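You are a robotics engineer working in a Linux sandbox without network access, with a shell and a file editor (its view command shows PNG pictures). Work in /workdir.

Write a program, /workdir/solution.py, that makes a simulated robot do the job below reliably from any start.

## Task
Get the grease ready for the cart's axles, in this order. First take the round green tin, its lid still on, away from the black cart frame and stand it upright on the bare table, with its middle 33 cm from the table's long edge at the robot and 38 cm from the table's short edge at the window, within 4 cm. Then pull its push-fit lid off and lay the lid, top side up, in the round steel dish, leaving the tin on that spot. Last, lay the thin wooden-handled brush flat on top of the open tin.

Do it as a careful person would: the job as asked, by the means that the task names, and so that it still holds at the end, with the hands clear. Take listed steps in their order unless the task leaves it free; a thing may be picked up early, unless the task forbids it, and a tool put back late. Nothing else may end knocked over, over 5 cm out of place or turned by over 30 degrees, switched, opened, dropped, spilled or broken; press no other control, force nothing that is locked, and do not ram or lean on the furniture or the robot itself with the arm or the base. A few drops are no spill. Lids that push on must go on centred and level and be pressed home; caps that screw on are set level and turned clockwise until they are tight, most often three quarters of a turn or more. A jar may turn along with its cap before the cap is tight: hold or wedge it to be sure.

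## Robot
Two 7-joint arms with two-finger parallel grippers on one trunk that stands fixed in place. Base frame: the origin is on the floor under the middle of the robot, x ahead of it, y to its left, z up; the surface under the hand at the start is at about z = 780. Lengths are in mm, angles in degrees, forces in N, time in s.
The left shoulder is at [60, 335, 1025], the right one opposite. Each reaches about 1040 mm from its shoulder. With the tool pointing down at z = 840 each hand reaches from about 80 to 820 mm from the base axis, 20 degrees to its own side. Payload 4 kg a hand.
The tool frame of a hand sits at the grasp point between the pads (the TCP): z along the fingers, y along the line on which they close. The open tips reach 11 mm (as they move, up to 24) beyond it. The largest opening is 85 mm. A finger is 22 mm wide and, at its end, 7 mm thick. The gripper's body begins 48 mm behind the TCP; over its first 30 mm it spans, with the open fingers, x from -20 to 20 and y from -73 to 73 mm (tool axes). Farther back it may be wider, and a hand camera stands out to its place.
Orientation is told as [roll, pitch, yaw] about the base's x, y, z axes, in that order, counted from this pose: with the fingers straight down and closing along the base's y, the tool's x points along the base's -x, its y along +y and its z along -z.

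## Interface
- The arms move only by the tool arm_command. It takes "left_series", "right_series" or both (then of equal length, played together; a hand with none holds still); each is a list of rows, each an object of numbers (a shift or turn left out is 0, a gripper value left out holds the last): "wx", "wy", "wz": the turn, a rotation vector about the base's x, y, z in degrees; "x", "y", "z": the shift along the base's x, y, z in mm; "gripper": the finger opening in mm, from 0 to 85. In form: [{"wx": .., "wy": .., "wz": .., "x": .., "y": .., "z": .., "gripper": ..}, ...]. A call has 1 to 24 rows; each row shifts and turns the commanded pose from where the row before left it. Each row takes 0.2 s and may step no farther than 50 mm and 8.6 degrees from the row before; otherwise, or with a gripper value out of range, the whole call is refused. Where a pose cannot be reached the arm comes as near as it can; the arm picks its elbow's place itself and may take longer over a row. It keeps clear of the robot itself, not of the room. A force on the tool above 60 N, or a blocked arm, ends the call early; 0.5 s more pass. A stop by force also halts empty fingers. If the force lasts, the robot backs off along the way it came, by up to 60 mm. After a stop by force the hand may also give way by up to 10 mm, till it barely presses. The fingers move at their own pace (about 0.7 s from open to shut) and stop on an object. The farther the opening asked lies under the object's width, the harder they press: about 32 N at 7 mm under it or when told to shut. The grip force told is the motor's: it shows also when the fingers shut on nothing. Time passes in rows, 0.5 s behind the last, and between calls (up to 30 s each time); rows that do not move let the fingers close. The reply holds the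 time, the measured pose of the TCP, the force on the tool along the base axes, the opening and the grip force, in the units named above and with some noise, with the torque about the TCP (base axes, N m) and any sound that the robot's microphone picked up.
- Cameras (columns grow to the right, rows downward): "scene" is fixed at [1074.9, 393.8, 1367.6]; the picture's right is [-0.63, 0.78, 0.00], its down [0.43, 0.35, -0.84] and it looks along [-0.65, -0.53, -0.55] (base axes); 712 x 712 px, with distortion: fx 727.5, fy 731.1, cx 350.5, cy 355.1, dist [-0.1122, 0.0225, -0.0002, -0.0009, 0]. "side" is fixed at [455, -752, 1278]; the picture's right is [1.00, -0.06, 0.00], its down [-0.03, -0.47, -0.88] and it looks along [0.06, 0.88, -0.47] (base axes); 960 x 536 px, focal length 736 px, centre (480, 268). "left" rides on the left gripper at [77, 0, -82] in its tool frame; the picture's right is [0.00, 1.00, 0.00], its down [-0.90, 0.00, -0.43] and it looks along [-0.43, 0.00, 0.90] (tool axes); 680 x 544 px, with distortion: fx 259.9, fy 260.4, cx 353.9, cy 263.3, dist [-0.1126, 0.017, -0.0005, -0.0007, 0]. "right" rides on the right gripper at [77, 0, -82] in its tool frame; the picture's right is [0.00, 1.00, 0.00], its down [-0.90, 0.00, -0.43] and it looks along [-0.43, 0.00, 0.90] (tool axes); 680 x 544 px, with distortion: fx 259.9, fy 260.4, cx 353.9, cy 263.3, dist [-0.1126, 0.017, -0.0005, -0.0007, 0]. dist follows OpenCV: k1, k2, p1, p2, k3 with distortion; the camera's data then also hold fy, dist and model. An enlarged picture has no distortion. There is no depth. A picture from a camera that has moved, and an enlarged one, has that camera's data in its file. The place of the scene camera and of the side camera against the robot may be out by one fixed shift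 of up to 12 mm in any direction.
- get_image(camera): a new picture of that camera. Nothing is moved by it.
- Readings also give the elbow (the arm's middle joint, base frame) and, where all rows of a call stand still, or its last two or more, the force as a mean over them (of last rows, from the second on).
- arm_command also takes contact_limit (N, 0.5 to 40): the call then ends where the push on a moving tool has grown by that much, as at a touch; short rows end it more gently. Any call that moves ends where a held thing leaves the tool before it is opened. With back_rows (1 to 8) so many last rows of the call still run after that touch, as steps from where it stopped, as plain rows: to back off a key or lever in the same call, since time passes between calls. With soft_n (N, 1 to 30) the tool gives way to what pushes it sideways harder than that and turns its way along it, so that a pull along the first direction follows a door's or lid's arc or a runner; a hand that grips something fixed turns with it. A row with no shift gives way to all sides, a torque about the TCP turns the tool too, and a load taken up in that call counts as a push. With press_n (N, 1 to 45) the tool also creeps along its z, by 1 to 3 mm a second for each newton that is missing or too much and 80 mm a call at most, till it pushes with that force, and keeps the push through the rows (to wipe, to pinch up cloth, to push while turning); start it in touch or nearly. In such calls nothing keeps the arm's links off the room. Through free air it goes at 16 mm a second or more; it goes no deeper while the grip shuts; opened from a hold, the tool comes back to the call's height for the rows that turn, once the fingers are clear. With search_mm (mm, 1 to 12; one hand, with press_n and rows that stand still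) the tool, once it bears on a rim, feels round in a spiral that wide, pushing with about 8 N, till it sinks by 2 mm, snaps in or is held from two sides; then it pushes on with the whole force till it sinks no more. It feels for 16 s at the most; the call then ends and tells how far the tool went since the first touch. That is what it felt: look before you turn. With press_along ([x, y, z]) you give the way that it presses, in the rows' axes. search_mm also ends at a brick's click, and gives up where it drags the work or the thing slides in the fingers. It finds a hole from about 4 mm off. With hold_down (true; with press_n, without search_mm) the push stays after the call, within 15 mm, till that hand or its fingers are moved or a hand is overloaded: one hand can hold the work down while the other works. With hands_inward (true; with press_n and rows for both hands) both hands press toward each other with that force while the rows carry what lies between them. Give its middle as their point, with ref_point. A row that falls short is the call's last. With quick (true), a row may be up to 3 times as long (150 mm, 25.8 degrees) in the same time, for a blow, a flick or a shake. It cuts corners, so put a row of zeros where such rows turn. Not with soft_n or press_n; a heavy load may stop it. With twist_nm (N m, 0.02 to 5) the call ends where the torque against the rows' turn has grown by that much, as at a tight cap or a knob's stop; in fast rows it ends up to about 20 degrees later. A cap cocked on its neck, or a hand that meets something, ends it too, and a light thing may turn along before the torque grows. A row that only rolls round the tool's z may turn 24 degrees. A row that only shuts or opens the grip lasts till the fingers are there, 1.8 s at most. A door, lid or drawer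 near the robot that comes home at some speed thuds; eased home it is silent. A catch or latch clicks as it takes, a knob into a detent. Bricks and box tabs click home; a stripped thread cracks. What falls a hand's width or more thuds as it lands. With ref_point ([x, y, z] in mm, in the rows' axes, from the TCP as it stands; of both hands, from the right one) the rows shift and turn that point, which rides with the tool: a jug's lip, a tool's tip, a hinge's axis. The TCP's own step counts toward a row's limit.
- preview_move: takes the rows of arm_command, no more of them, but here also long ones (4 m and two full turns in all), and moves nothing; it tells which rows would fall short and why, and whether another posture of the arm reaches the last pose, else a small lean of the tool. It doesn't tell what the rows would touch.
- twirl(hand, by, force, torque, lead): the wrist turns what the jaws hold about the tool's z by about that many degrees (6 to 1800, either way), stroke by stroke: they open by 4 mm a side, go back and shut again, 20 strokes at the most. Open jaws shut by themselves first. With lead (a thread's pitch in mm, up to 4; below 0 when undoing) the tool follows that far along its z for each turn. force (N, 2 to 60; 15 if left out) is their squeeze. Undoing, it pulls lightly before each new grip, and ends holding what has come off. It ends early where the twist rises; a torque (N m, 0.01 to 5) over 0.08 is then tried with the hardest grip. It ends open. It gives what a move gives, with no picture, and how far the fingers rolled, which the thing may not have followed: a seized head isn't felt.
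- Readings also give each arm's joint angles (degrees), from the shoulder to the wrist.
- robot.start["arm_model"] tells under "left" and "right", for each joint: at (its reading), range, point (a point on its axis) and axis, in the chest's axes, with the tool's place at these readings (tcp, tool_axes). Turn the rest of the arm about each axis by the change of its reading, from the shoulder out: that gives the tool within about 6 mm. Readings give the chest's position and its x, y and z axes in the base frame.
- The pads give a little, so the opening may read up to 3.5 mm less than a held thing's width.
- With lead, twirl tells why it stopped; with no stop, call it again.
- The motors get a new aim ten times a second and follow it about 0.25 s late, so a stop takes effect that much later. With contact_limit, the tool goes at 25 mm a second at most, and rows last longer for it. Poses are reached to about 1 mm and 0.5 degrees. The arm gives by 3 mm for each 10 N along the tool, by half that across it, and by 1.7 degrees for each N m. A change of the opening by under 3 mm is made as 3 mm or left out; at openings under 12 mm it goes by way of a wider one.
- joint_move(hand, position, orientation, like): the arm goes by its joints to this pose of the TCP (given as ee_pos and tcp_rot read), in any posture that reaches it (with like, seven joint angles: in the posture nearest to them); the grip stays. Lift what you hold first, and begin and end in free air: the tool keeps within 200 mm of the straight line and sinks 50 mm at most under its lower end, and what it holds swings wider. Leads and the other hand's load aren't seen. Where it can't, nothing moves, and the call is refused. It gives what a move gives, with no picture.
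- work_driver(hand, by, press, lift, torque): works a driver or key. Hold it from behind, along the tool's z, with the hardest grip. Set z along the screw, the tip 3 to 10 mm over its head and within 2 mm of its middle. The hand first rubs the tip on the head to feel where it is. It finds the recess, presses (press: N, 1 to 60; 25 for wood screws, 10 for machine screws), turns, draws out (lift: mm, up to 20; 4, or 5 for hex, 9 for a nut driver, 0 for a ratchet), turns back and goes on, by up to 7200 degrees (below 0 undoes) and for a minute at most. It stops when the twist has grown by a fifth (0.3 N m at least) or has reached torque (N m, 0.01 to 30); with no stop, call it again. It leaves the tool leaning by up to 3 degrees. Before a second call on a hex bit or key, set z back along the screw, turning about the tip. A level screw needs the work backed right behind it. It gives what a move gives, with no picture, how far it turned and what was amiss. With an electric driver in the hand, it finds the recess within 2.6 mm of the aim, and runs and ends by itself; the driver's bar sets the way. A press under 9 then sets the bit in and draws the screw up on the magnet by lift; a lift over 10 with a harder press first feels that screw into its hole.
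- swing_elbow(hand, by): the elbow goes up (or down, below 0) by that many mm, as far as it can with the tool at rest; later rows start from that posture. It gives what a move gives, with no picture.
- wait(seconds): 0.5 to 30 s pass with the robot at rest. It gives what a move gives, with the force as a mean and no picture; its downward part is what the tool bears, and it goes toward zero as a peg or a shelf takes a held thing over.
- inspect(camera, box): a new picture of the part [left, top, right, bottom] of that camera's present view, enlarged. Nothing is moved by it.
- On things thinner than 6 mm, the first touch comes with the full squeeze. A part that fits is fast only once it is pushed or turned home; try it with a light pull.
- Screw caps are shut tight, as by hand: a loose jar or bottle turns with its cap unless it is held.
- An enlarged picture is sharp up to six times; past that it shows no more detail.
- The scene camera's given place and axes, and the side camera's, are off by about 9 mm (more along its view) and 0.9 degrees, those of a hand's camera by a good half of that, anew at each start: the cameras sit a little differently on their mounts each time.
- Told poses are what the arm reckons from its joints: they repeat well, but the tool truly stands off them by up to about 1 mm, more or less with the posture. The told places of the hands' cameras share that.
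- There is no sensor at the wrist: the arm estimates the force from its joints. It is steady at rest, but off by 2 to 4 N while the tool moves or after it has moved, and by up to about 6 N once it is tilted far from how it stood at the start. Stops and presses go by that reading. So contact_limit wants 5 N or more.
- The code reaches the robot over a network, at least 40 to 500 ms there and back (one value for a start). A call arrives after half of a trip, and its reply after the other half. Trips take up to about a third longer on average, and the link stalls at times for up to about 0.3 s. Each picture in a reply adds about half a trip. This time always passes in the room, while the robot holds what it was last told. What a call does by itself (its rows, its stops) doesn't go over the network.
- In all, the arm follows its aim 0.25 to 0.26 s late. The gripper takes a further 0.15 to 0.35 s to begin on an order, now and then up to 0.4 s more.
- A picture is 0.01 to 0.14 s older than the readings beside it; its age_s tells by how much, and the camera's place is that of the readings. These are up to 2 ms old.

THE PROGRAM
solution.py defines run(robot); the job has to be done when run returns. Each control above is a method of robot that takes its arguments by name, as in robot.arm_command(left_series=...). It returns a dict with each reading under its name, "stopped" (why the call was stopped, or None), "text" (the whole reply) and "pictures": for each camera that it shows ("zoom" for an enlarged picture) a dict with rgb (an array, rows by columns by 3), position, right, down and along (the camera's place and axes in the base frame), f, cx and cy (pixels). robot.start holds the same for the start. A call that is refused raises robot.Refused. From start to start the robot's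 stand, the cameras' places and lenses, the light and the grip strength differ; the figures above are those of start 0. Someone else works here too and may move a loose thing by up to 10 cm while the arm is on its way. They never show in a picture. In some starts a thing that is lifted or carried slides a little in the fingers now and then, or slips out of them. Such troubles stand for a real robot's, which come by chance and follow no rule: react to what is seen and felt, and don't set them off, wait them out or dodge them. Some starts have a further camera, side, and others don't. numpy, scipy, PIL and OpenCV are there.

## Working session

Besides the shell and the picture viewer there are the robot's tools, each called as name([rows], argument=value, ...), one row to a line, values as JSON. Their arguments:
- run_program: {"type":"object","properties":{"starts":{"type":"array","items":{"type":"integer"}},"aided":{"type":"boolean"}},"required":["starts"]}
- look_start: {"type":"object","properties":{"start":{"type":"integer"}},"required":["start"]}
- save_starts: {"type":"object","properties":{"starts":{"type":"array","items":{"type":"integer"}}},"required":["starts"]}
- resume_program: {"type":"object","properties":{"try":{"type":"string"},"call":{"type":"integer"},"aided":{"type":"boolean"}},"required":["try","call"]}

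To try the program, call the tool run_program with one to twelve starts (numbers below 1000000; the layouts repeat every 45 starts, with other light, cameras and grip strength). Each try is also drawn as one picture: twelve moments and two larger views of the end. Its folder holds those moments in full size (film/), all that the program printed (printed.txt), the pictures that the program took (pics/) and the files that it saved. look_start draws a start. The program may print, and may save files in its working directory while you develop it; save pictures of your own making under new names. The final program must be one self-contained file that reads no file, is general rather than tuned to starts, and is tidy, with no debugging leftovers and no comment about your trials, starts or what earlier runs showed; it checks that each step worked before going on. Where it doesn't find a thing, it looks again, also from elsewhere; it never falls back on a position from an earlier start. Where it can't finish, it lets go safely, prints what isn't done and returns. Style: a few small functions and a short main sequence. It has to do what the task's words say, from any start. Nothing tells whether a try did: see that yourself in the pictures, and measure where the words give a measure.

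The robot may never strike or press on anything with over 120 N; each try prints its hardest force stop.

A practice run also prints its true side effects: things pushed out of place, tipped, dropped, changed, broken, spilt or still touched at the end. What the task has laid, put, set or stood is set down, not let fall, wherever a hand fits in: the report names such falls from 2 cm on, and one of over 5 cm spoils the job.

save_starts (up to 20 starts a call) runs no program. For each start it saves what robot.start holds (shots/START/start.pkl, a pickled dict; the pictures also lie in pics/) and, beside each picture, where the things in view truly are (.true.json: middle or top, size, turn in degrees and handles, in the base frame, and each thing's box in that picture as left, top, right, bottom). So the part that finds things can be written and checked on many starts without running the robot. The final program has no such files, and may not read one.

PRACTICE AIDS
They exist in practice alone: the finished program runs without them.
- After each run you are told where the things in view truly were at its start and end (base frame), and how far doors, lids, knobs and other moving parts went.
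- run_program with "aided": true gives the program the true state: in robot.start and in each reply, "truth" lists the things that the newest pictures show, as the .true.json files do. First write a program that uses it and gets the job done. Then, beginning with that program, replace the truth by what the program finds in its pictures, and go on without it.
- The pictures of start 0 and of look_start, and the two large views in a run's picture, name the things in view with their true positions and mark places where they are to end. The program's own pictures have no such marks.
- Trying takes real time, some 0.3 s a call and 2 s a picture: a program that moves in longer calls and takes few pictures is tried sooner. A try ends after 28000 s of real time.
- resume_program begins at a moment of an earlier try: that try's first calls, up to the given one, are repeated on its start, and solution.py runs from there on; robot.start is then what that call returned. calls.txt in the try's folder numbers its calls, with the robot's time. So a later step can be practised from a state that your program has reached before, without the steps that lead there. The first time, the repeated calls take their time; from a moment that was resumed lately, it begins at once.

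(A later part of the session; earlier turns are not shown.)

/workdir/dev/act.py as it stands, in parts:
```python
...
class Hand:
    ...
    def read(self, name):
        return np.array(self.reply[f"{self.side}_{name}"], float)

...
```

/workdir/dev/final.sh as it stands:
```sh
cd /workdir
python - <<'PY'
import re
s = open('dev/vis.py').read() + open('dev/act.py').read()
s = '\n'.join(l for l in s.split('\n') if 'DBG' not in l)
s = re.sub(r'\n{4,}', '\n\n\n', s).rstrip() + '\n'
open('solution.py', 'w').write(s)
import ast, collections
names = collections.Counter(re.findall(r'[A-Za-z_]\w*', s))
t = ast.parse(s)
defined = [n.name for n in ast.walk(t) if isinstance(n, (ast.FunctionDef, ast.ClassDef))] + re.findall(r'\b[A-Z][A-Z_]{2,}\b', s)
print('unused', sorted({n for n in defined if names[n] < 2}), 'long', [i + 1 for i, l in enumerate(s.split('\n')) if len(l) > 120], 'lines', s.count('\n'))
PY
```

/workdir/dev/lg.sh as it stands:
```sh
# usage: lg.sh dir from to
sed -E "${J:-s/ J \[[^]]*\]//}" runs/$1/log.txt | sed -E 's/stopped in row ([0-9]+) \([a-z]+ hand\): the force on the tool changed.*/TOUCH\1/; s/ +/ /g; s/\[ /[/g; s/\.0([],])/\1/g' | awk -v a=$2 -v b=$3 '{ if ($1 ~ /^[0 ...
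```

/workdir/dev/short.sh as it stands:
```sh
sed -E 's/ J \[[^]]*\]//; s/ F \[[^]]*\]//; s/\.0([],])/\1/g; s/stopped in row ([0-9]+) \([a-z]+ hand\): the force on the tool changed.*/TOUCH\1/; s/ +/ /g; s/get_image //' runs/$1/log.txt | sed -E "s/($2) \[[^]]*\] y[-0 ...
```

run_program(starts=[1510,22,101,23,19], aided=true)

```text
start 1510: the program ran to its end; ended at 285 s after 171 calls; force stops 0; side effects: none; picture: runs/028_start1510/film.png
truly, at the start (base frame, mm): grease tin middle [523.0, -289.0, 844.0], turned 90.0 degrees; assembly table right end top [660.0, 140.0, 780.0], turned 90.0 degrees; grease brush middle [770.0, -119.0, 792.0], turned 90.0 degrees; grease tin lid middle [523.0, -289.0, 859.0], turned 90.0 degrees; lock nut middle [563.0, -218.0, 849.0], turned 90.0 degrees; wheel fitting sheet middle [465.0, 135.0, 780.0], its own corners [[583.0, 1.0, 780.0], [563.0, 284.0, 780.0], [347.0, 269.0, 780.0], [367.0, -14.0, 780.0]], 100% lying open; steel parts dish middle [440.0, -130.0, 809.0], turned 90.0 degrees; lock nut middle [383.0, -542.0, 849.0], turned 90.0 degrees; instruction leaflet middle [616.0, -468.0, 797.0], its own corners [[681.0, -634.0, 790.0], [757.0, -361.0, 788.0], [551.0, -302.0, 806.0], [475.0, -576.0, 801.0]], 100% lying open; rear axle assembly middle [668.0, -471.0, 798.0], turned 80.0 degrees; tow handle middle [812.0, 400.0, 793.0], turned 90.0 degrees
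truly, at the end (base frame, mm): grease tin middle [661.0, 143.0, 798.0], turned -36.0 degrees; assembly table right end top [660.0, 140.0, 780.0], turned 90.0 degrees; grease brush middle [770.0, -119.0, 792.0], turned 90.0 degrees; grease tin lid middle [661.0, 143.0, 813.0], turned -36.0 degrees; wheel fitting sheet middle [465.0, 135.0, 780.0], its own corners [[582.0, 1.0, 780.0], [563.0, 284.0, 780.0], [348.0, 270.0, 780.0], [367.0, -14.0, 780.0]], 100% lying open; rubber mallet middle [950.0, 245.0, 809.0], turned -177.0 degrees; left rear strut middle [874.0, 119.0, 785.0], turned 123.0 degrees; tow handle middle [812.0, 400.0, 793.0], turned 90.0 degrees; right rear strut middle [895.0, 34.0, 785.0], turned -122.0 degrees; steel parts dish middle [440.0, -130.0, 809.0], turned 90.0 degrees; lock nut middle [563.0, -218.0, 849.0], turned 90.0 degrees
ok 0
Trying again: the right arm stopped in row 5 (right hand): the held thing left the tool; the commanded pose is now the measured one
ok 45
Trying again: the right arm stopped in row 6 (right hand): the held thing left the tool; the commanded pose is now the measured one
ok 110

start 22: the program ran to its end; ended at 257 s after 131 calls; force stops 0; side effects: none; picture: runs/028_start22/film.png
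truly, at the start (base frame, mm): grease tin middle [522.0, -190.0, 844.0], turned 90.0 degrees; assembly table right end top [660.0, 240.0, 780.0], turned 90.0 degrees; grease brush middle [770.0, -20.0, 792.0], turned 90.0 degrees; grease tin lid middle [522.0, -190.0, 859.0], turned 90.0 degrees; lock nut middle [562.0, -118.0, 849.0], turned 90.0 degrees; wheel fitting sheet middle [465.0, 235.0, 780.0], its own corners [[583.0, 101.0, 780.0], [563.0, 384.0, 780.0], [347.0, 369.0, 780.0], [367.0, 86.0, 780.0]], 100% lying open; steel parts dish middle [440.0, -30.0, 809.0], turned 90.0 degrees; instruction leaflet middle [616.0, -368.0, 797.0], its own corners [[680.0, -534.0, 790.0], [757.0, -261.0, 788.0], [551.0, -203.0, 806.0], [474.0, -476.0, 801.0]], 100% lying open; lock nut middle [383.0, -442.0, 849.0], turned 90.0 degrees; rear axle assembly middle [668.0, -372.0, 798.0], turned 80.0 degrees; tow handle middle [813.0, 500.0, 793.0], turned 90.0 degrees
truly, at the end (base frame, mm): grease tin middle [664.0, 239.0, 798.0], turned -27.0 degrees; assembly table right end top [660.0, 240.0, 780.0], turned 90.0 degrees; grease brush middle [770.0, -20.0, 792.0], turned 90.0 degrees; grease tin lid middle [664.0, 239.0, 813.0], turned -27.0 degrees; wheel fitting sheet middle [465.0, 235.0, 780.0], its own corners [[583.0, 101.0, 780.0], [562.0, 384.0, 780.0], [347.0, 369.0, 780.0], [367.0, 85.0, 780.0]], 100% lying open; rubber mallet middle [950.0, 345.0, 809.0], turned -177.0 degrees; left rear strut middle [874.0, 219.0, 785.0], turned 123.0 degrees; tow handle middle [813.0, 500.0, 793.0], turned 90.0 degrees; right rear strut middle [895.0, 133.0, 785.0], turned -122.0 degrees; steel parts dish middle [439.0, -30.0, 809.0], turned 90.0 degrees; lock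 nut middle [562.0, -118.0, 849.0], turned 90.0 degrees
ok 0
ok 45
ok 110

start 101: the program ran to its end; ended at 242 s after 129 calls; force stops 0; side effects: none; picture: runs/028_start101/film.png
truly, at the start (base frame, mm): grease tin middle [472.0, -240.0, 844.0], turned 90.0 degrees; assembly table right end top [610.0, 190.0, 780.0], turned 90.0 degrees; grease brush middle [720.0, -70.0, 792.0], turned 90.0 degrees; grease tin lid middle [472.0, -240.0, 859.0], turned 90.0 degrees; lock nut middle [512.0, -168.0, 849.0], turned 90.0 degrees; steel parts dish middle [390.0, -80.0, 809.0], turned 90.0 degrees; wheel fitting sheet middle [415.0, 185.0, 780.0], its own corners [[533.0, 51.0, 780.0], [513.0, 334.0, 780.0], [297.0, 319.0, 780.0], [317.0, 36.0, 780.0]], 100% lying open; lock nut middle [333.0, -492.0, 849.0], turned 90.0 degrees; instruction leaflet middle [566.0, -418.0, 797.0], its own corners [[630.0, -584.0, 790.0], [707.0, -311.0, 788.0], [501.0, -253.0, 806.0], [424.0, -526.0, 801.0]], 100% lying open
truly, at the end (base frame, mm): grease tin middle [617.0, 185.0, 798.0], turned 32.0 degrees; assembly table right end top [610.0, 190.0, 780.0], turned 90.0 degrees; grease brush middle [720.0, -70.0, 792.0], turned 90.0 degrees; grease tin lid middle [617.0, 185.0, 813.0], turned 32.0 degrees; wheel fitting sheet middle [415.0, 185.0, 780.0], its own corners [[533.0, 51.0, 780.0], [512.0, 334.0, 780.0], [296.0, 318.0, 780.0], [318.0, 35.0, 780.0]], 100% lying open; rubber mallet middle [900.0, 295.0, 809.0], turned -177.0 degrees; left rear strut middle [824.0, 169.0, 785.0], turned 123.0 degrees; tow handle middle [763.0, 450.0, 793.0], turned 90.0 degrees; right rear strut middle [845.0, 83.0, 785.0], turned -122.0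 degrees; steel parts dish middle [389.0, -80.0, 809.0], turned 90.0 degrees; lock nut middle [512.0, -168.0, 849.0], turned 90.0 degrees
ok 0
ok 45
ok 110

start 23: the program ran to its end; ended at 247 s after 133 calls; force stops 0; side effects: none; picture: runs/028_start23/film.png
truly, at the start (base frame, mm): grease tin middle [573.0, -239.0, 844.0], turned 90.0 degrees; assembly table right end top [710.0, 190.0, 780.0], turned 90.0 degrees; grease brush middle [820.0, -69.0, 792.0], turned 90.0 degrees; grease tin lid middle [573.0, -239.0, 859.0], turned 90.0 degrees; lock nut middle [613.0, -168.0, 849.0], turned 90.0 degrees; steel parts dish middle [490.0, -80.0, 809.0], turned 90.0 degrees; lock nut middle [433.0, -492.0, 849.0], turned 90.0 degrees; wheel fitting sheet middle [515.0, 185.0, 780.0], its own corners [[633.0, 51.0, 780.0], [613.0, 334.0, 780.0], [397.0, 319.0, 780.0], [417.0, 36.0, 780.0]], 100% lying open; instruction leaflet middle [666.0, -418.0, 797.0], its own corners [[731.0, -584.0, 790.0], [807.0, -311.0, 788.0], [601.0, -252.0, 806.0], [525.0, -526.0, 801.0]], 100% lying open; rear axle assembly middle [718.0, -421.0, 798.0], turned 80.0 degrees
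truly, at the end (base frame, mm): grease tin middle [709.0, 196.0, 798.0], turned -33.0 degrees; assembly table right end top [710.0, 190.0, 780.0], turned 90.0 degrees; grease brush middle [820.0, -69.0, 792.0], turned 90.0 degrees; grease tin lid middle [709.0, 196.0, 813.0], turned -33.0 degrees; wheel fitting sheet middle [515.0, 185.0, 780.0], its own corners [[632.0, 51.0, 780.0], [613.0, 334.0, 780.0], [398.0, 320.0, 780.0], [417.0, 36.0, 780.0]], 100% lying open; rubber mallet middle [1000.0, 295.0, 809.0], turned -177.0 degrees; left rear strut middle [924.0, 169.0, 785.0], turned 123.0 degrees; tow handle middle [862.0, 450.0, 793.0], turned 90.0 degrees; right rear strut middle [945.0, 84.0, 785.0], turned -122.0 degrees; steel parts dish middle [489.0, -80.0, 809.0], turned 89.0 degrees; lock nut middle [613.0, -168.0, 849.0], turned 90.0 degrees
ok 0
ok 45
ok 110

start 19: the program ran to its end; ended at 272 s after 151 calls; force stops 0; side effects: none; picture: runs/028_start19/film.png
truly, at the start (base frame, mm): grease tin middle [522.0, -240.0, 844.0], turned 90.0 degrees; assembly table right end top [660.0, 190.0, 780.0], turned 90.0 degrees; grease brush middle [770.0, -70.0, 792.0], turned 90.0 degrees; wheel fitting sheet middle [465.0, 185.0, 780.0], its own corners [[583.0, 51.0, 780.0], [563.0, 334.0, 780.0], [347.0, 319.0, 780.0], [367.0, 36.0, 780.0]], 100% lying open; grease tin lid middle [522.0, -240.0, 859.0], turned 90.0 degrees; lock nut middle [562.0, -168.0, 849.0], turned 90.0 degrees; steel parts dish middle [440.0, -80.0, 809.0], turned 90.0 degrees; tow handle middle [813.0, 450.0, 793.0], turned 90.0 degrees; lock nut middle [383.0, -492.0, 849.0], turned 90.0 degrees; rubber mallet middle [950.0, 295.0, 809.0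], turned -177.0 degrees; instruction leaflet middle [616.0, -418.0, 797.0], its own corners [[680.0, -584.0, 790.0], [757.0, -311.0, 788.0], [551.0, -253.0, 806.0], [474.0, -526.0, 801.0]], 100% lying open
truly, at the end (base frame, mm): grease tin middle [658.0, 190.0, 798.0], turned -59.0 degrees; assembly table right end top [660.0, 190.0, 780.0], turned 90.0 degrees; grease brush middle [770.0, -70.0, 792.0], turned 90.0 degrees; grease tin lid middle [658.0, 190.0, 813.0], turned -59.0 degrees; wheel fitting sheet middle [466.0, 185.0, 780.0], its own corners [[584.0, 51.0, 780.0], [563.0, 335.0, 780.0], [348.0, 319.0, 780.0], [368.0, 36.0, 780.0]], 100% lying open; rubber mallet middle [950.0, 295.0, 809.0], turned -177.0 degrees; left rear strut middle [874.0, 169.0, 785.0], turned 123.0 degrees; tow handle middle [813.0, 450.0, 793.0], turned 90.0 degrees; right rear strut middle [895.0, 83.0, 785.0], turned -122.0 degrees; steel parts dish middle [439.0, -80.0, 809.0], turned 89.0 degrees; lock nut middle [562.0, -168.0, 849.0], turned 90.0 degrees
ok 0
ok 45
Trying again: the right arm stopped in row 5 (right hand): the held thing left the tool; the commanded pose is now the measured one
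ok 110
```

```bash
cd /workdir; for s in 1510 22 101 23 19; do echo == $s; sh dev/short.sh 028_start$s 'dish|brush|tin lid' | grep -B1 -E 'DROP|find_green|left the tool|lid_side' | grep -vE '^--|find_lid' | awk '/DROP/{print; c=0; next} /left the tool/{print substr($0,1,60); c=0; next} / right tin/{ if(c<1) print; c++; next} /lid_side/{print}' | cut -c1-80; grep -c lid_side runs/028_start$s/log.txt; done
```

```text
== 1510
0 DROP 0
34 right tin [523, -290, 844] y88 t0 
0 DROP 45
65 right tin [532, -252, 844] y85 t0 
80 t130 R 21 [ 550.9 -191.2 899. ] [ -0.3 35.2 -110.2] w 54.
87 right tin [482, -223, 824] y31 t87 
0 DROP 110
126 t213 R 14 [644.1 91.9 899.4] [ 0.2 34.8 -109.8] w 54.3 0
134 right tin [672, 179, 798] y-43 t0 
147 t246 R 6 [660.9 144.5 839.7] [ -0.4 35.8 -110.4] w 54.3 
154 right tin [657, 170, 798] y-36 t0 
1
== 22
0 DROP 0
34 right tin [523, -191, 844] y87 t0 
0 DROP 45
65 right tin [530, -156, 844] y80 t0 
0 DROP 110
98 right tin [525, -83, 824] y69 t87 
1
== 101
0 DROP 0
34 right tin [473, -240, 844] y86 t0 
0 DROP 45
65 right tin [484, -202, 857] y86 t24 
0 DROP 110
98 right tin [492, -111, 824] y73 t87 
1
== 23
0 DROP 0
34 right tin [574, -240, 844] y87 t0 
0 DROP 45
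67 right tin [580, -204, 844] y83 t0 
0 DROP 110
100 right tin [566, -134, 824] y57 t87 
1
== 19
0 DROP 0
34 right tin [523, -241, 844] y87 t0 
0 DROP 45
65 right tin [531, -204, 844] y83 t0 
0 DROP 110
98 right tin [509, -161, 824] y67 t87 
127 t230 R 11 [567.6 113.1 852.9] [ 0.3 34.8 -109.4] w 54.3 
134 right tin [546, 89, 798] y-58 t0 
1
```

```bash
cd /workdir; python3 - <<'E'
import re,glob,numpy as np
for f in sorted(glob.glob('runs/*/log.txt')):
    L=open(f).read().split('\n'); first={}; out=[]; held=False; slips=0; last={}
    for l in L:
        if 'left the tool' in l: slips+=1
        if 'get_image' in l:
            for n,c in re.findall(r'(tin lid|tin|brush|dish) \[([^]]*)\]',l):
                c=np.array(eval(c))
                if n in last and np.linalg.norm(c-last[n])>8 and n!='tin lid': out.append('%s:%s%s'%(l.split()[0],n,(c-last[n]).astype(int).tolist()))
                last[n]=c
    print(f[5:-8],'slips',slips,' '.join(out)[:200].replace(', ',','))
E
```

```text
009_start3 slips 1 28:tin[136,430,-46]
010_start3 slips 0 28:tin[136,429,-46] 73:brush[-143,348,52] 80:brush[32,-87,-25]
010_start5 slips 0 28:tin[136,430,-46] 85:tin[84,51,0]
010_start6 slips 0 28:tin[141,431,-46]
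010_start9 slips 0 28:tin[137,430,-46] 87:brush[-143,347,53] 94:brush[34,-84,-26]
011_start11 slips 0 27:tin[135,432,-46]
011_start13 slips 0 27:tin[136,429,-46]
011_start5 slips 0 27:tin[139,432,-46]
011_start6 slips 0 27:tin[141,431,-46] 69:brush[-141,350,53] 76:brush[35,-89,-26]
012_start0 slips 1 20:brush[1,0,49] 22:brush[-93,23,-26] 27:brush[1,0,-13]
012_start10 slips 0 18:brush[0,0,49] 20:brush[-44,116,-25] 25:brush[1,-1,-27] 38:brush[0,1,45] 40:brush[-71,140,-20] 45:brush[0,0,-30] 58:brush[1,-1,49] 60:brush[-165,-17,-26] 65:brush[1,0,-23]
012_start13 slips 0 22:brush[0,0,48] 24:brush[-92,242,-33] 29:brush[0,1,-23] 42:brush[0,0,49] 44:brush[62,-146,-18] 49:brush[0,0,-24] 60:brush[0,0,50] 62:brush[-271,163,-28] 67:brush[-1,0,-29]
012_start16 slips 0 22:brush[-1,0,49] 24:brush[77,-28,-26] 29:brush[0,-1,-23] 38:brush[0,1,49] 40:brush[-128,124,-25] 45:brush[0,0,-25] 58:brush[-1,0,50] 60:brush[-61,159,-33] 65:brush[1,1,-24]
012_start17 slips 0 22:brush[0,0,48] 24:brush[-70,39,-25] 29:brush[0,-1,-23] 42:brush[0,0,50] 44:brush[13,58,-27] 49:brush[1,1,-24] 62:brush[1,0,49] 64:brush[133,-101,-20] 69:brush[0,-1,-28]
012_start18 slips 0 20:brush[0,-1,49] 22:brush[-108,17,-26] 27:brush[0,0,-11] 40:brush[1,-1,53] 42:brush[-204,240,-38] 47:brush[0,-3,-35] 60:brush[-1,-1,49] 62:brush[376,-257,-18] 67:brush[0,0,-23]
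013_start0 slips 1 30:tin[1,17,0] 40:tin[140,412,-46] 82:brush[-139,349,52] 89:brush[34,-88,-25]
013_start11 slips 0 27:tin[137,433,-46] 74:brush[-143,349,54] 81:brush[33,-87,-27]
013_start13 slips 0 27:tin[136,429,-46] 69:brush[-142,347,51] 76:brush[33,-88,-24]
013_start19 slips 3 27:tin[136,429,-46]
013_start5 slips 0 27:tin[137,430,-46] 70:brush[-142,349,53] 77:brush[32,-87,-26]
014_start19 slips 0 27:tin[136,429,-46] 73:brush[-144,348,49] 80:brush[32,-89,-22]
014_start20 slips 0 28:tin[145,399,-46]
014_start21 slips 0 27:tin[145,425,-46] 68:brush[-136,345,52] 75:brush[33,-90,-25]
014_start22 slips 0 27:tin[142,429,-46] 73:brush[-141,347,53] 80:brush[35,-88,-26]
014_start23 slips 0 27:tin[137,435,-46]
014_start24 slips 0 27:tin[142,421,-46] 75:brush[-139,343,53] 79:brush[2,-8,1] 86:brush[32,-88,-27]
017_start20 slips 0 29:tin[137,425,-46] 72:brush[-143,344,52] 79:brush[34,-90,-25]
017_start23 slips 0 28:tin[134,435,-46] 77:brush[-145,355,51] 84:brush[33,-87,-24]
017_start25 slips 1 31:tin[10,34,0] 41:tin[124,400,-46] 74:tin[-7,53,0] 86:tin[8,-54,0] 97:brush[-146,351,53] 104:brush[35,-89,-26]
017_start27 slips 0 28:tin[139,426,-46] 74:brush[-141,346,50] 81:brush[33,-89,-23]
018_start25 slips 0 
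019_start25 slips 1 
020_start27 slips 0 22:tin[-43,-39,18] 38:tin[73,88,32] 41:tin[-24,92,-57]
021_start27 slips 1 52:tin[-27,139,-26] 74:tin[118,97,0]
022_start27 slips 2 14:tin[60,55,0] 32:tin[-136,-306,26] 214:tin[24,221,-27] 224:tin[111,84,0] 238:tin[-141,-323,26] 285:tin[37,235,-26] 295:tin[105,88,0] 309:tin[-146,-326,26] 344:tin[42,242,-26] 354:t
023_start27 slips 0 18:tin[-107,-16,-1] 52:tin[167,71,0] 66:tin[-124,-296,26] 88:tin[11,206,-26] 98:tin[113,90,0] 112:tin[-171,-351,26] 135:tin[65,261,-26] 145:tin[106,90,0] 159:tin[-77,-243,8] 180:tin[
024_start27 slips 2 17:tin[-57,-51,17] 37:tin[8,9,-18] 50:tin[37,41,0] 70:tin[-2,9,0] 89:tin[73,45,0]
027_start1510 slips 1 28:tin[138,432,-46] 86:brush[-142,350,52] 93:brush[32,-86,-25]
028_start101 slips 0 51:tin[143,425,-46] 65:tin[-132,-387,59] 84:tin[129,387,-59] 98:tin[-122,-295,26] 119:tin[3,192,-26] 129:tin[122,104,0]
028_start1510 slips 3 51:tin[138,433,-46] 65:tin[-129,-395,46] 87:tin[-49,29,-20] 110:tin[52,266,-26] 120:tin[127,100,0] 134:tin[11,36,0] 154:tin[-15,-9,0] 171:tin[4,-27,0]
028_start19 slips 1 51:tin[133,429,-46] 65:tin[-126,-392,46] 84:tin[128,394,-46] 98:tin[-150,-351,26] 121:tin[24,247,-26] 134:tin[13,3,0] 151:tin[112,101,0]
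028_start22 slips 0 51:tin[140,430,-46] 65:tin[-133,-395,46] 84:tin[133,394,-46] 98:tin[-138,-322,26] 121:tin[24,221,-26] 131:tin[115,101,0]
028_start23 slips 0 53:tin[134,436,-46] 67:tin[-129,-400,46] 86:tin[129,400,-46] 100:tin[-143,-330,26] 123:tin[16,226,-26] 133:tin[127,104,0]
```

```bash
cd /workdir; sh dev/lg.sh 017_start25 52 88 150; echo; sh dev/lg.sh 010_start5 76 86 150; cat runs/017_start25/printed.txt
```

```text
52 t94 L 3 [658. 149.8 822.9] [0. -14.9 -109.8] F [0.1 -1. 2.4] w 73.9 31.9
53 t95 L 1 [657.9 150.1 823. ] [0. -14.9 -109.8] F [0.6 -0.6 -3.1] w 73.9 31.8
53 t95 R 1 [650.7 130.1 797.1] [-0.3 65.1 -110.4] F [-0.7 -0.6 2.9] w 69.4 31.8
54 t96 L 1 [658.4 150.3 823.3] [0. -14.8 -109.7] F [1. 0.1 -6. ] w 73.9 31.8
54 t96 R 1 [651. 130.5 797.4] [-0.1 65.4 -110.3] F [-1. -1.3 5.9] w 69.4 32.1
55 t96 L 1 [658.3 150.4 824.1] [-0.1 -14.8 -109.6] F [3.1 -0.7 -9.9] w 73.9 31.6
55 t96 R 1 [651.4 130.7 797.6] [0.5 65.7 -109.9] F [-2.2 -1.2 10.1] w 69.4 32.1
56 t97 L 1 [658.1 150.4 824.1] [-0.3 -14.6 -109.5] F [2.9 0.9 -13.5] w 73.6 32.2
56 t97 R 1 [651.3 131. 797.3] [0.9 65.9 -109.4] F [-3.2 -0.9 14.5] w 69.4 32.3
57 t98 L 1 [659.9 147.9 839.9] [0.7 -15. -110.1] F [-1. -2.4 5.5] w 73.6 31.6 heard: pop
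57 t98 R 1 [651.4 130.9 796.6] [0.1 65.8 -110.1] F [-2.4 -0.8 16.4] w 69.1 31.6 heard: pop
58 t99 R 2 [651. 129.4 797. ] [0. 65.1 -110.2] F [0.1 1.3 0.7] w 69.1 31.7
59 t101 L 7 [685.3 224.7 857.6] [-0.9 -14.8 -109.6] F [-1.2 -1.8 1.3] w 73.6 32.0
60 t102 R 3 [650.7 129.5 797. ] [-0.1 65. -110.3] F [-0.9 0.3 0.7] w 69.1 32.4
61 t104 R 3 [650.7 129.5 797.1] [-0.1 65. -110.2] F [-0.8 1.1 0.4] w 85.1 0.0
62 t106 R 5 [632.1 78.2 800.4] [0. 65.1 -110.2] F [-0.2 0.5 0.3] w 85.1 0.0
63 t110 R 19 [560.6 -330.1 999.6] [0. 24.8 -110.2] F [-1.4 0. -1.4] w 85.1 0.0
64 t114 L 17 [424.9 -165.9 885.6] [0.3 -15. -110.2] F [0. -1. 0.9] w 73.6 31.6
65 get_image left tin [657, 145, 798] y87 t0 brush [770, -119, 792] y90 t0 tin lid [424, -170, 875] y86 t1 dish [440, -130, 809] y90 t0
 find_dish [437.7 -138.4 830. ] ['0.72'] 0.1s
66 t115 L 2 [424.7 -174.5 886.2] [0.3 -15. -110.2] F [-1.6 -2. 0.6] w 73.6 31.4
67 get_image left tin [657, 145, 798] y87 t0 brush [770, -119, 792] y90 t0 tin lid [423, -178, 875] y86 t1 dish [440, -130, 809] y90 t0
 find_dish [439.4 -133.1 830. ] ['0.62'] 0.1s
68 t117 L 7 [440.9 -128. 855.6] [0.3 -15. -110.2] F [-1.7 -0.8 1.5] w 73.6 32.3
69 t122 L 24 feel [440.5 -128.6 819.4] [-0.1 -15. -110.2] F [-1.9 -0.6 2.2] w 73.6 31.7 TOUCH22
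70 t124 L 3 [440.5 -128.6 819.5] [-0.1 -15. -110.2] F [-1.7 -0.9 1.4] w 85.1 0.1
71 t126 L 6 [441. -128.2 910.2] [0.1 -15.1 -110.2] F [-0.4 -1.1 2.3] w 85.1 0.1
72 get_image left tin [657, 145, 798] y87 t0 brush [770, -119, 792] y90 t0 tin lid [439, -133, 807] y85 t0 dish [440, -130, 809] y90 t0
 find_lid [441.3 -130.7 814.3] ['0.98'] 0.4s
 find_dish [439.8 -132.8 830. ] ['0.91'] 0.1s
73 t130 L 18 [656.7 144.1 856.5] [0.1 34.8 169.9] F [0.3 -0.4 -1.3] w 85.1 0.0
74 get_image left tin [650, 198, 798] y88 t0 brush [770, -119, 792] y90 t0 tin lid [439, -133, 807] y85 t0 dish [440, -130, 809] y90 t0
 find_open_tin None ['0.40'] 0.1s
75 t133 L 7 [607.1 153.1 960. ] [0.2 34.8 169.9] F [1.3 -0.7 -0.4] w 85.1 0.1
76 get_image left tin [650, 198, 798] y88 t0 brush [770, -119, 792] y90 t0 tin lid [439, -133, 807] y85 t0 dish [440, -130, 809] y90 t0
 find_open_tin [649.1 196.6 814. ] ['0.98'] 0.2s
77 t134 L 5 [643.1 162.5 883.9] [0.2 34.8 169.9] F [1. -1.6 0.8] w 85.1 0.1
78 get_image left tin [650, 198, 798] y88 t0 brush [770, -119, 792] y90 t0 tin lid [439, -133, 807] y85 t0 dish [440, -130, 809] y90 t0
 find_open_tin [649.1 195.4 814. ] ['0.84'] 0.1s
79 t136 L 5 [649.3 195.5 854.5] [0.2 34.8 169.9] F [1.4 0.1 -1. ] w 85.1 0.1
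80 t139 L 10 feel [649.3 195.5 808.7] [0.2 34.8 169.9] F [0.4 -2. 1. ] w 85.1 0.0
81 t141 L 3 [649.2 195.3 809.1] [0.1 34.8 169.9] F [1.8 -0.3 0.9] w 69.4 31.8
82 t143 L 7 [656.1 143.9 832.1] [0.2 34.8 169.9] F [1.2 -0.5 -2.5] w 69.4 31.5
83 t146 L 17 feel [656.5 144.1 809.2] [0.2 34.8 169.9] F [-0.6 0.5 0.4] w 69.4 31.8 TOUCH15
84 t148 L 3 [656.5 144.1 809.2] [0.2 34.8 169.9] F [-0.6 0.6 0.1] w 84.8 0.0
85 t149 L 3 [656.1 143.3 857. ] [0.2 34.8 169.9] F [0.6 -0.9 0.5] w 84.8 0.0
86 get_image left tin [658, 144, 798] y88 t0 brush [770, -119, 792] y90 t0 tin lid [439, -133, 807] y85 t0 dish [440, -130, 809] y90 t0
 find_open_tin [656. 143.5 814. ] ['0.99'] 0.1s
87 t153 L 16 [756.9 -46.2 871.7] [-0.2 45.1 98.9] F [-1.2 -1.9 2.3] w 84.8 0.0
88 get_image left tin [658, 144, 798] y88 t0 brush [770, -119, 792] y90 t0 tin lid [439, -133, 807] y85 t0 dish [440, -130, 809] y90 t0
 find_brush [767.8 -117.8 791. 89.5] ['0.76'] 1.0s

76 t154 L 24 feel [450.1 479.4 895.9] [-0.1 0.1 -140.1] F [0. 0.3 1.1] w 74.0 32.0
77 t160 L 24 feel [450.1 480.5 848.5] [-0.1 0.1 -140.1] F [-1.3 -0.5 1.1] w 74.0 31.8
78 t164 L 24 feel [449.9 480.7 819.7] [-0.1 0.1 -140.1] F [-0.8 0.8 2.9] w 74.0 31.3 TOUCH17
79 t166 L 3 [450. 480.6 819.7] [-0.1 0.1 -140.1] F [-0.4 0.5 2.2] w 85.2 0.1 heard: thud
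80 t168 L 7 [450.9 480.2 909.9] [-0.1 0.1 -140.1] F [-0.7 -0.6 -1. ] w 85.2 0.1
81 t169 L 3 [450.7 480.2 909.6] [-0.1 0.1 -140.1] F [-0.5 -0.6 -0.9] w 85.2 0.0
82 t171 L 6 [411.8 448.3 979.8] [-0.1 0.1 -140.1] F [0.6 -0.2 -1.5] w 85.2 0.0
83 get_image left tin [660, 141, 798] y89 t0 brush [770, -119, 792] y90 t0
 find_lid [663.1 132.9 775. ] ['0.65'] 0.6s
84 t176 L 18 [644.4 80.4 830.3] [0.2 -14.9 -109.9] F [-0.1 0.4 1. ] w 85.2 0.0
85 get_image left tin [744, 192, 798] y90 t0 brush [770, -119, 792] y90 t0
 find_lid None ['0.28'] 0.1s
86 t182 L 24 [518.3 289.9 1033.6] [0. 3. 94.5] F [-0.2 -1.6 -0.6] w 85.2 0.0
Trying again: the right arm stopped in row 6 (right hand): the held thing left the tool; the commanded pose is now the measured one
```

```bash
cd /workdir; sh dev/final.sh; cp solution.py dev/final_v2.py; grep -n "open(\|DBG\|truth" solution.py
```

```text
unused ['BORDER_CONSTANT', 'BORDER_REPLICATE', 'INTER_LINEAR', 'MORPH_CLOSE', 'TM_CCOEFF_NORMED', 'run'] long [] lines 869
```

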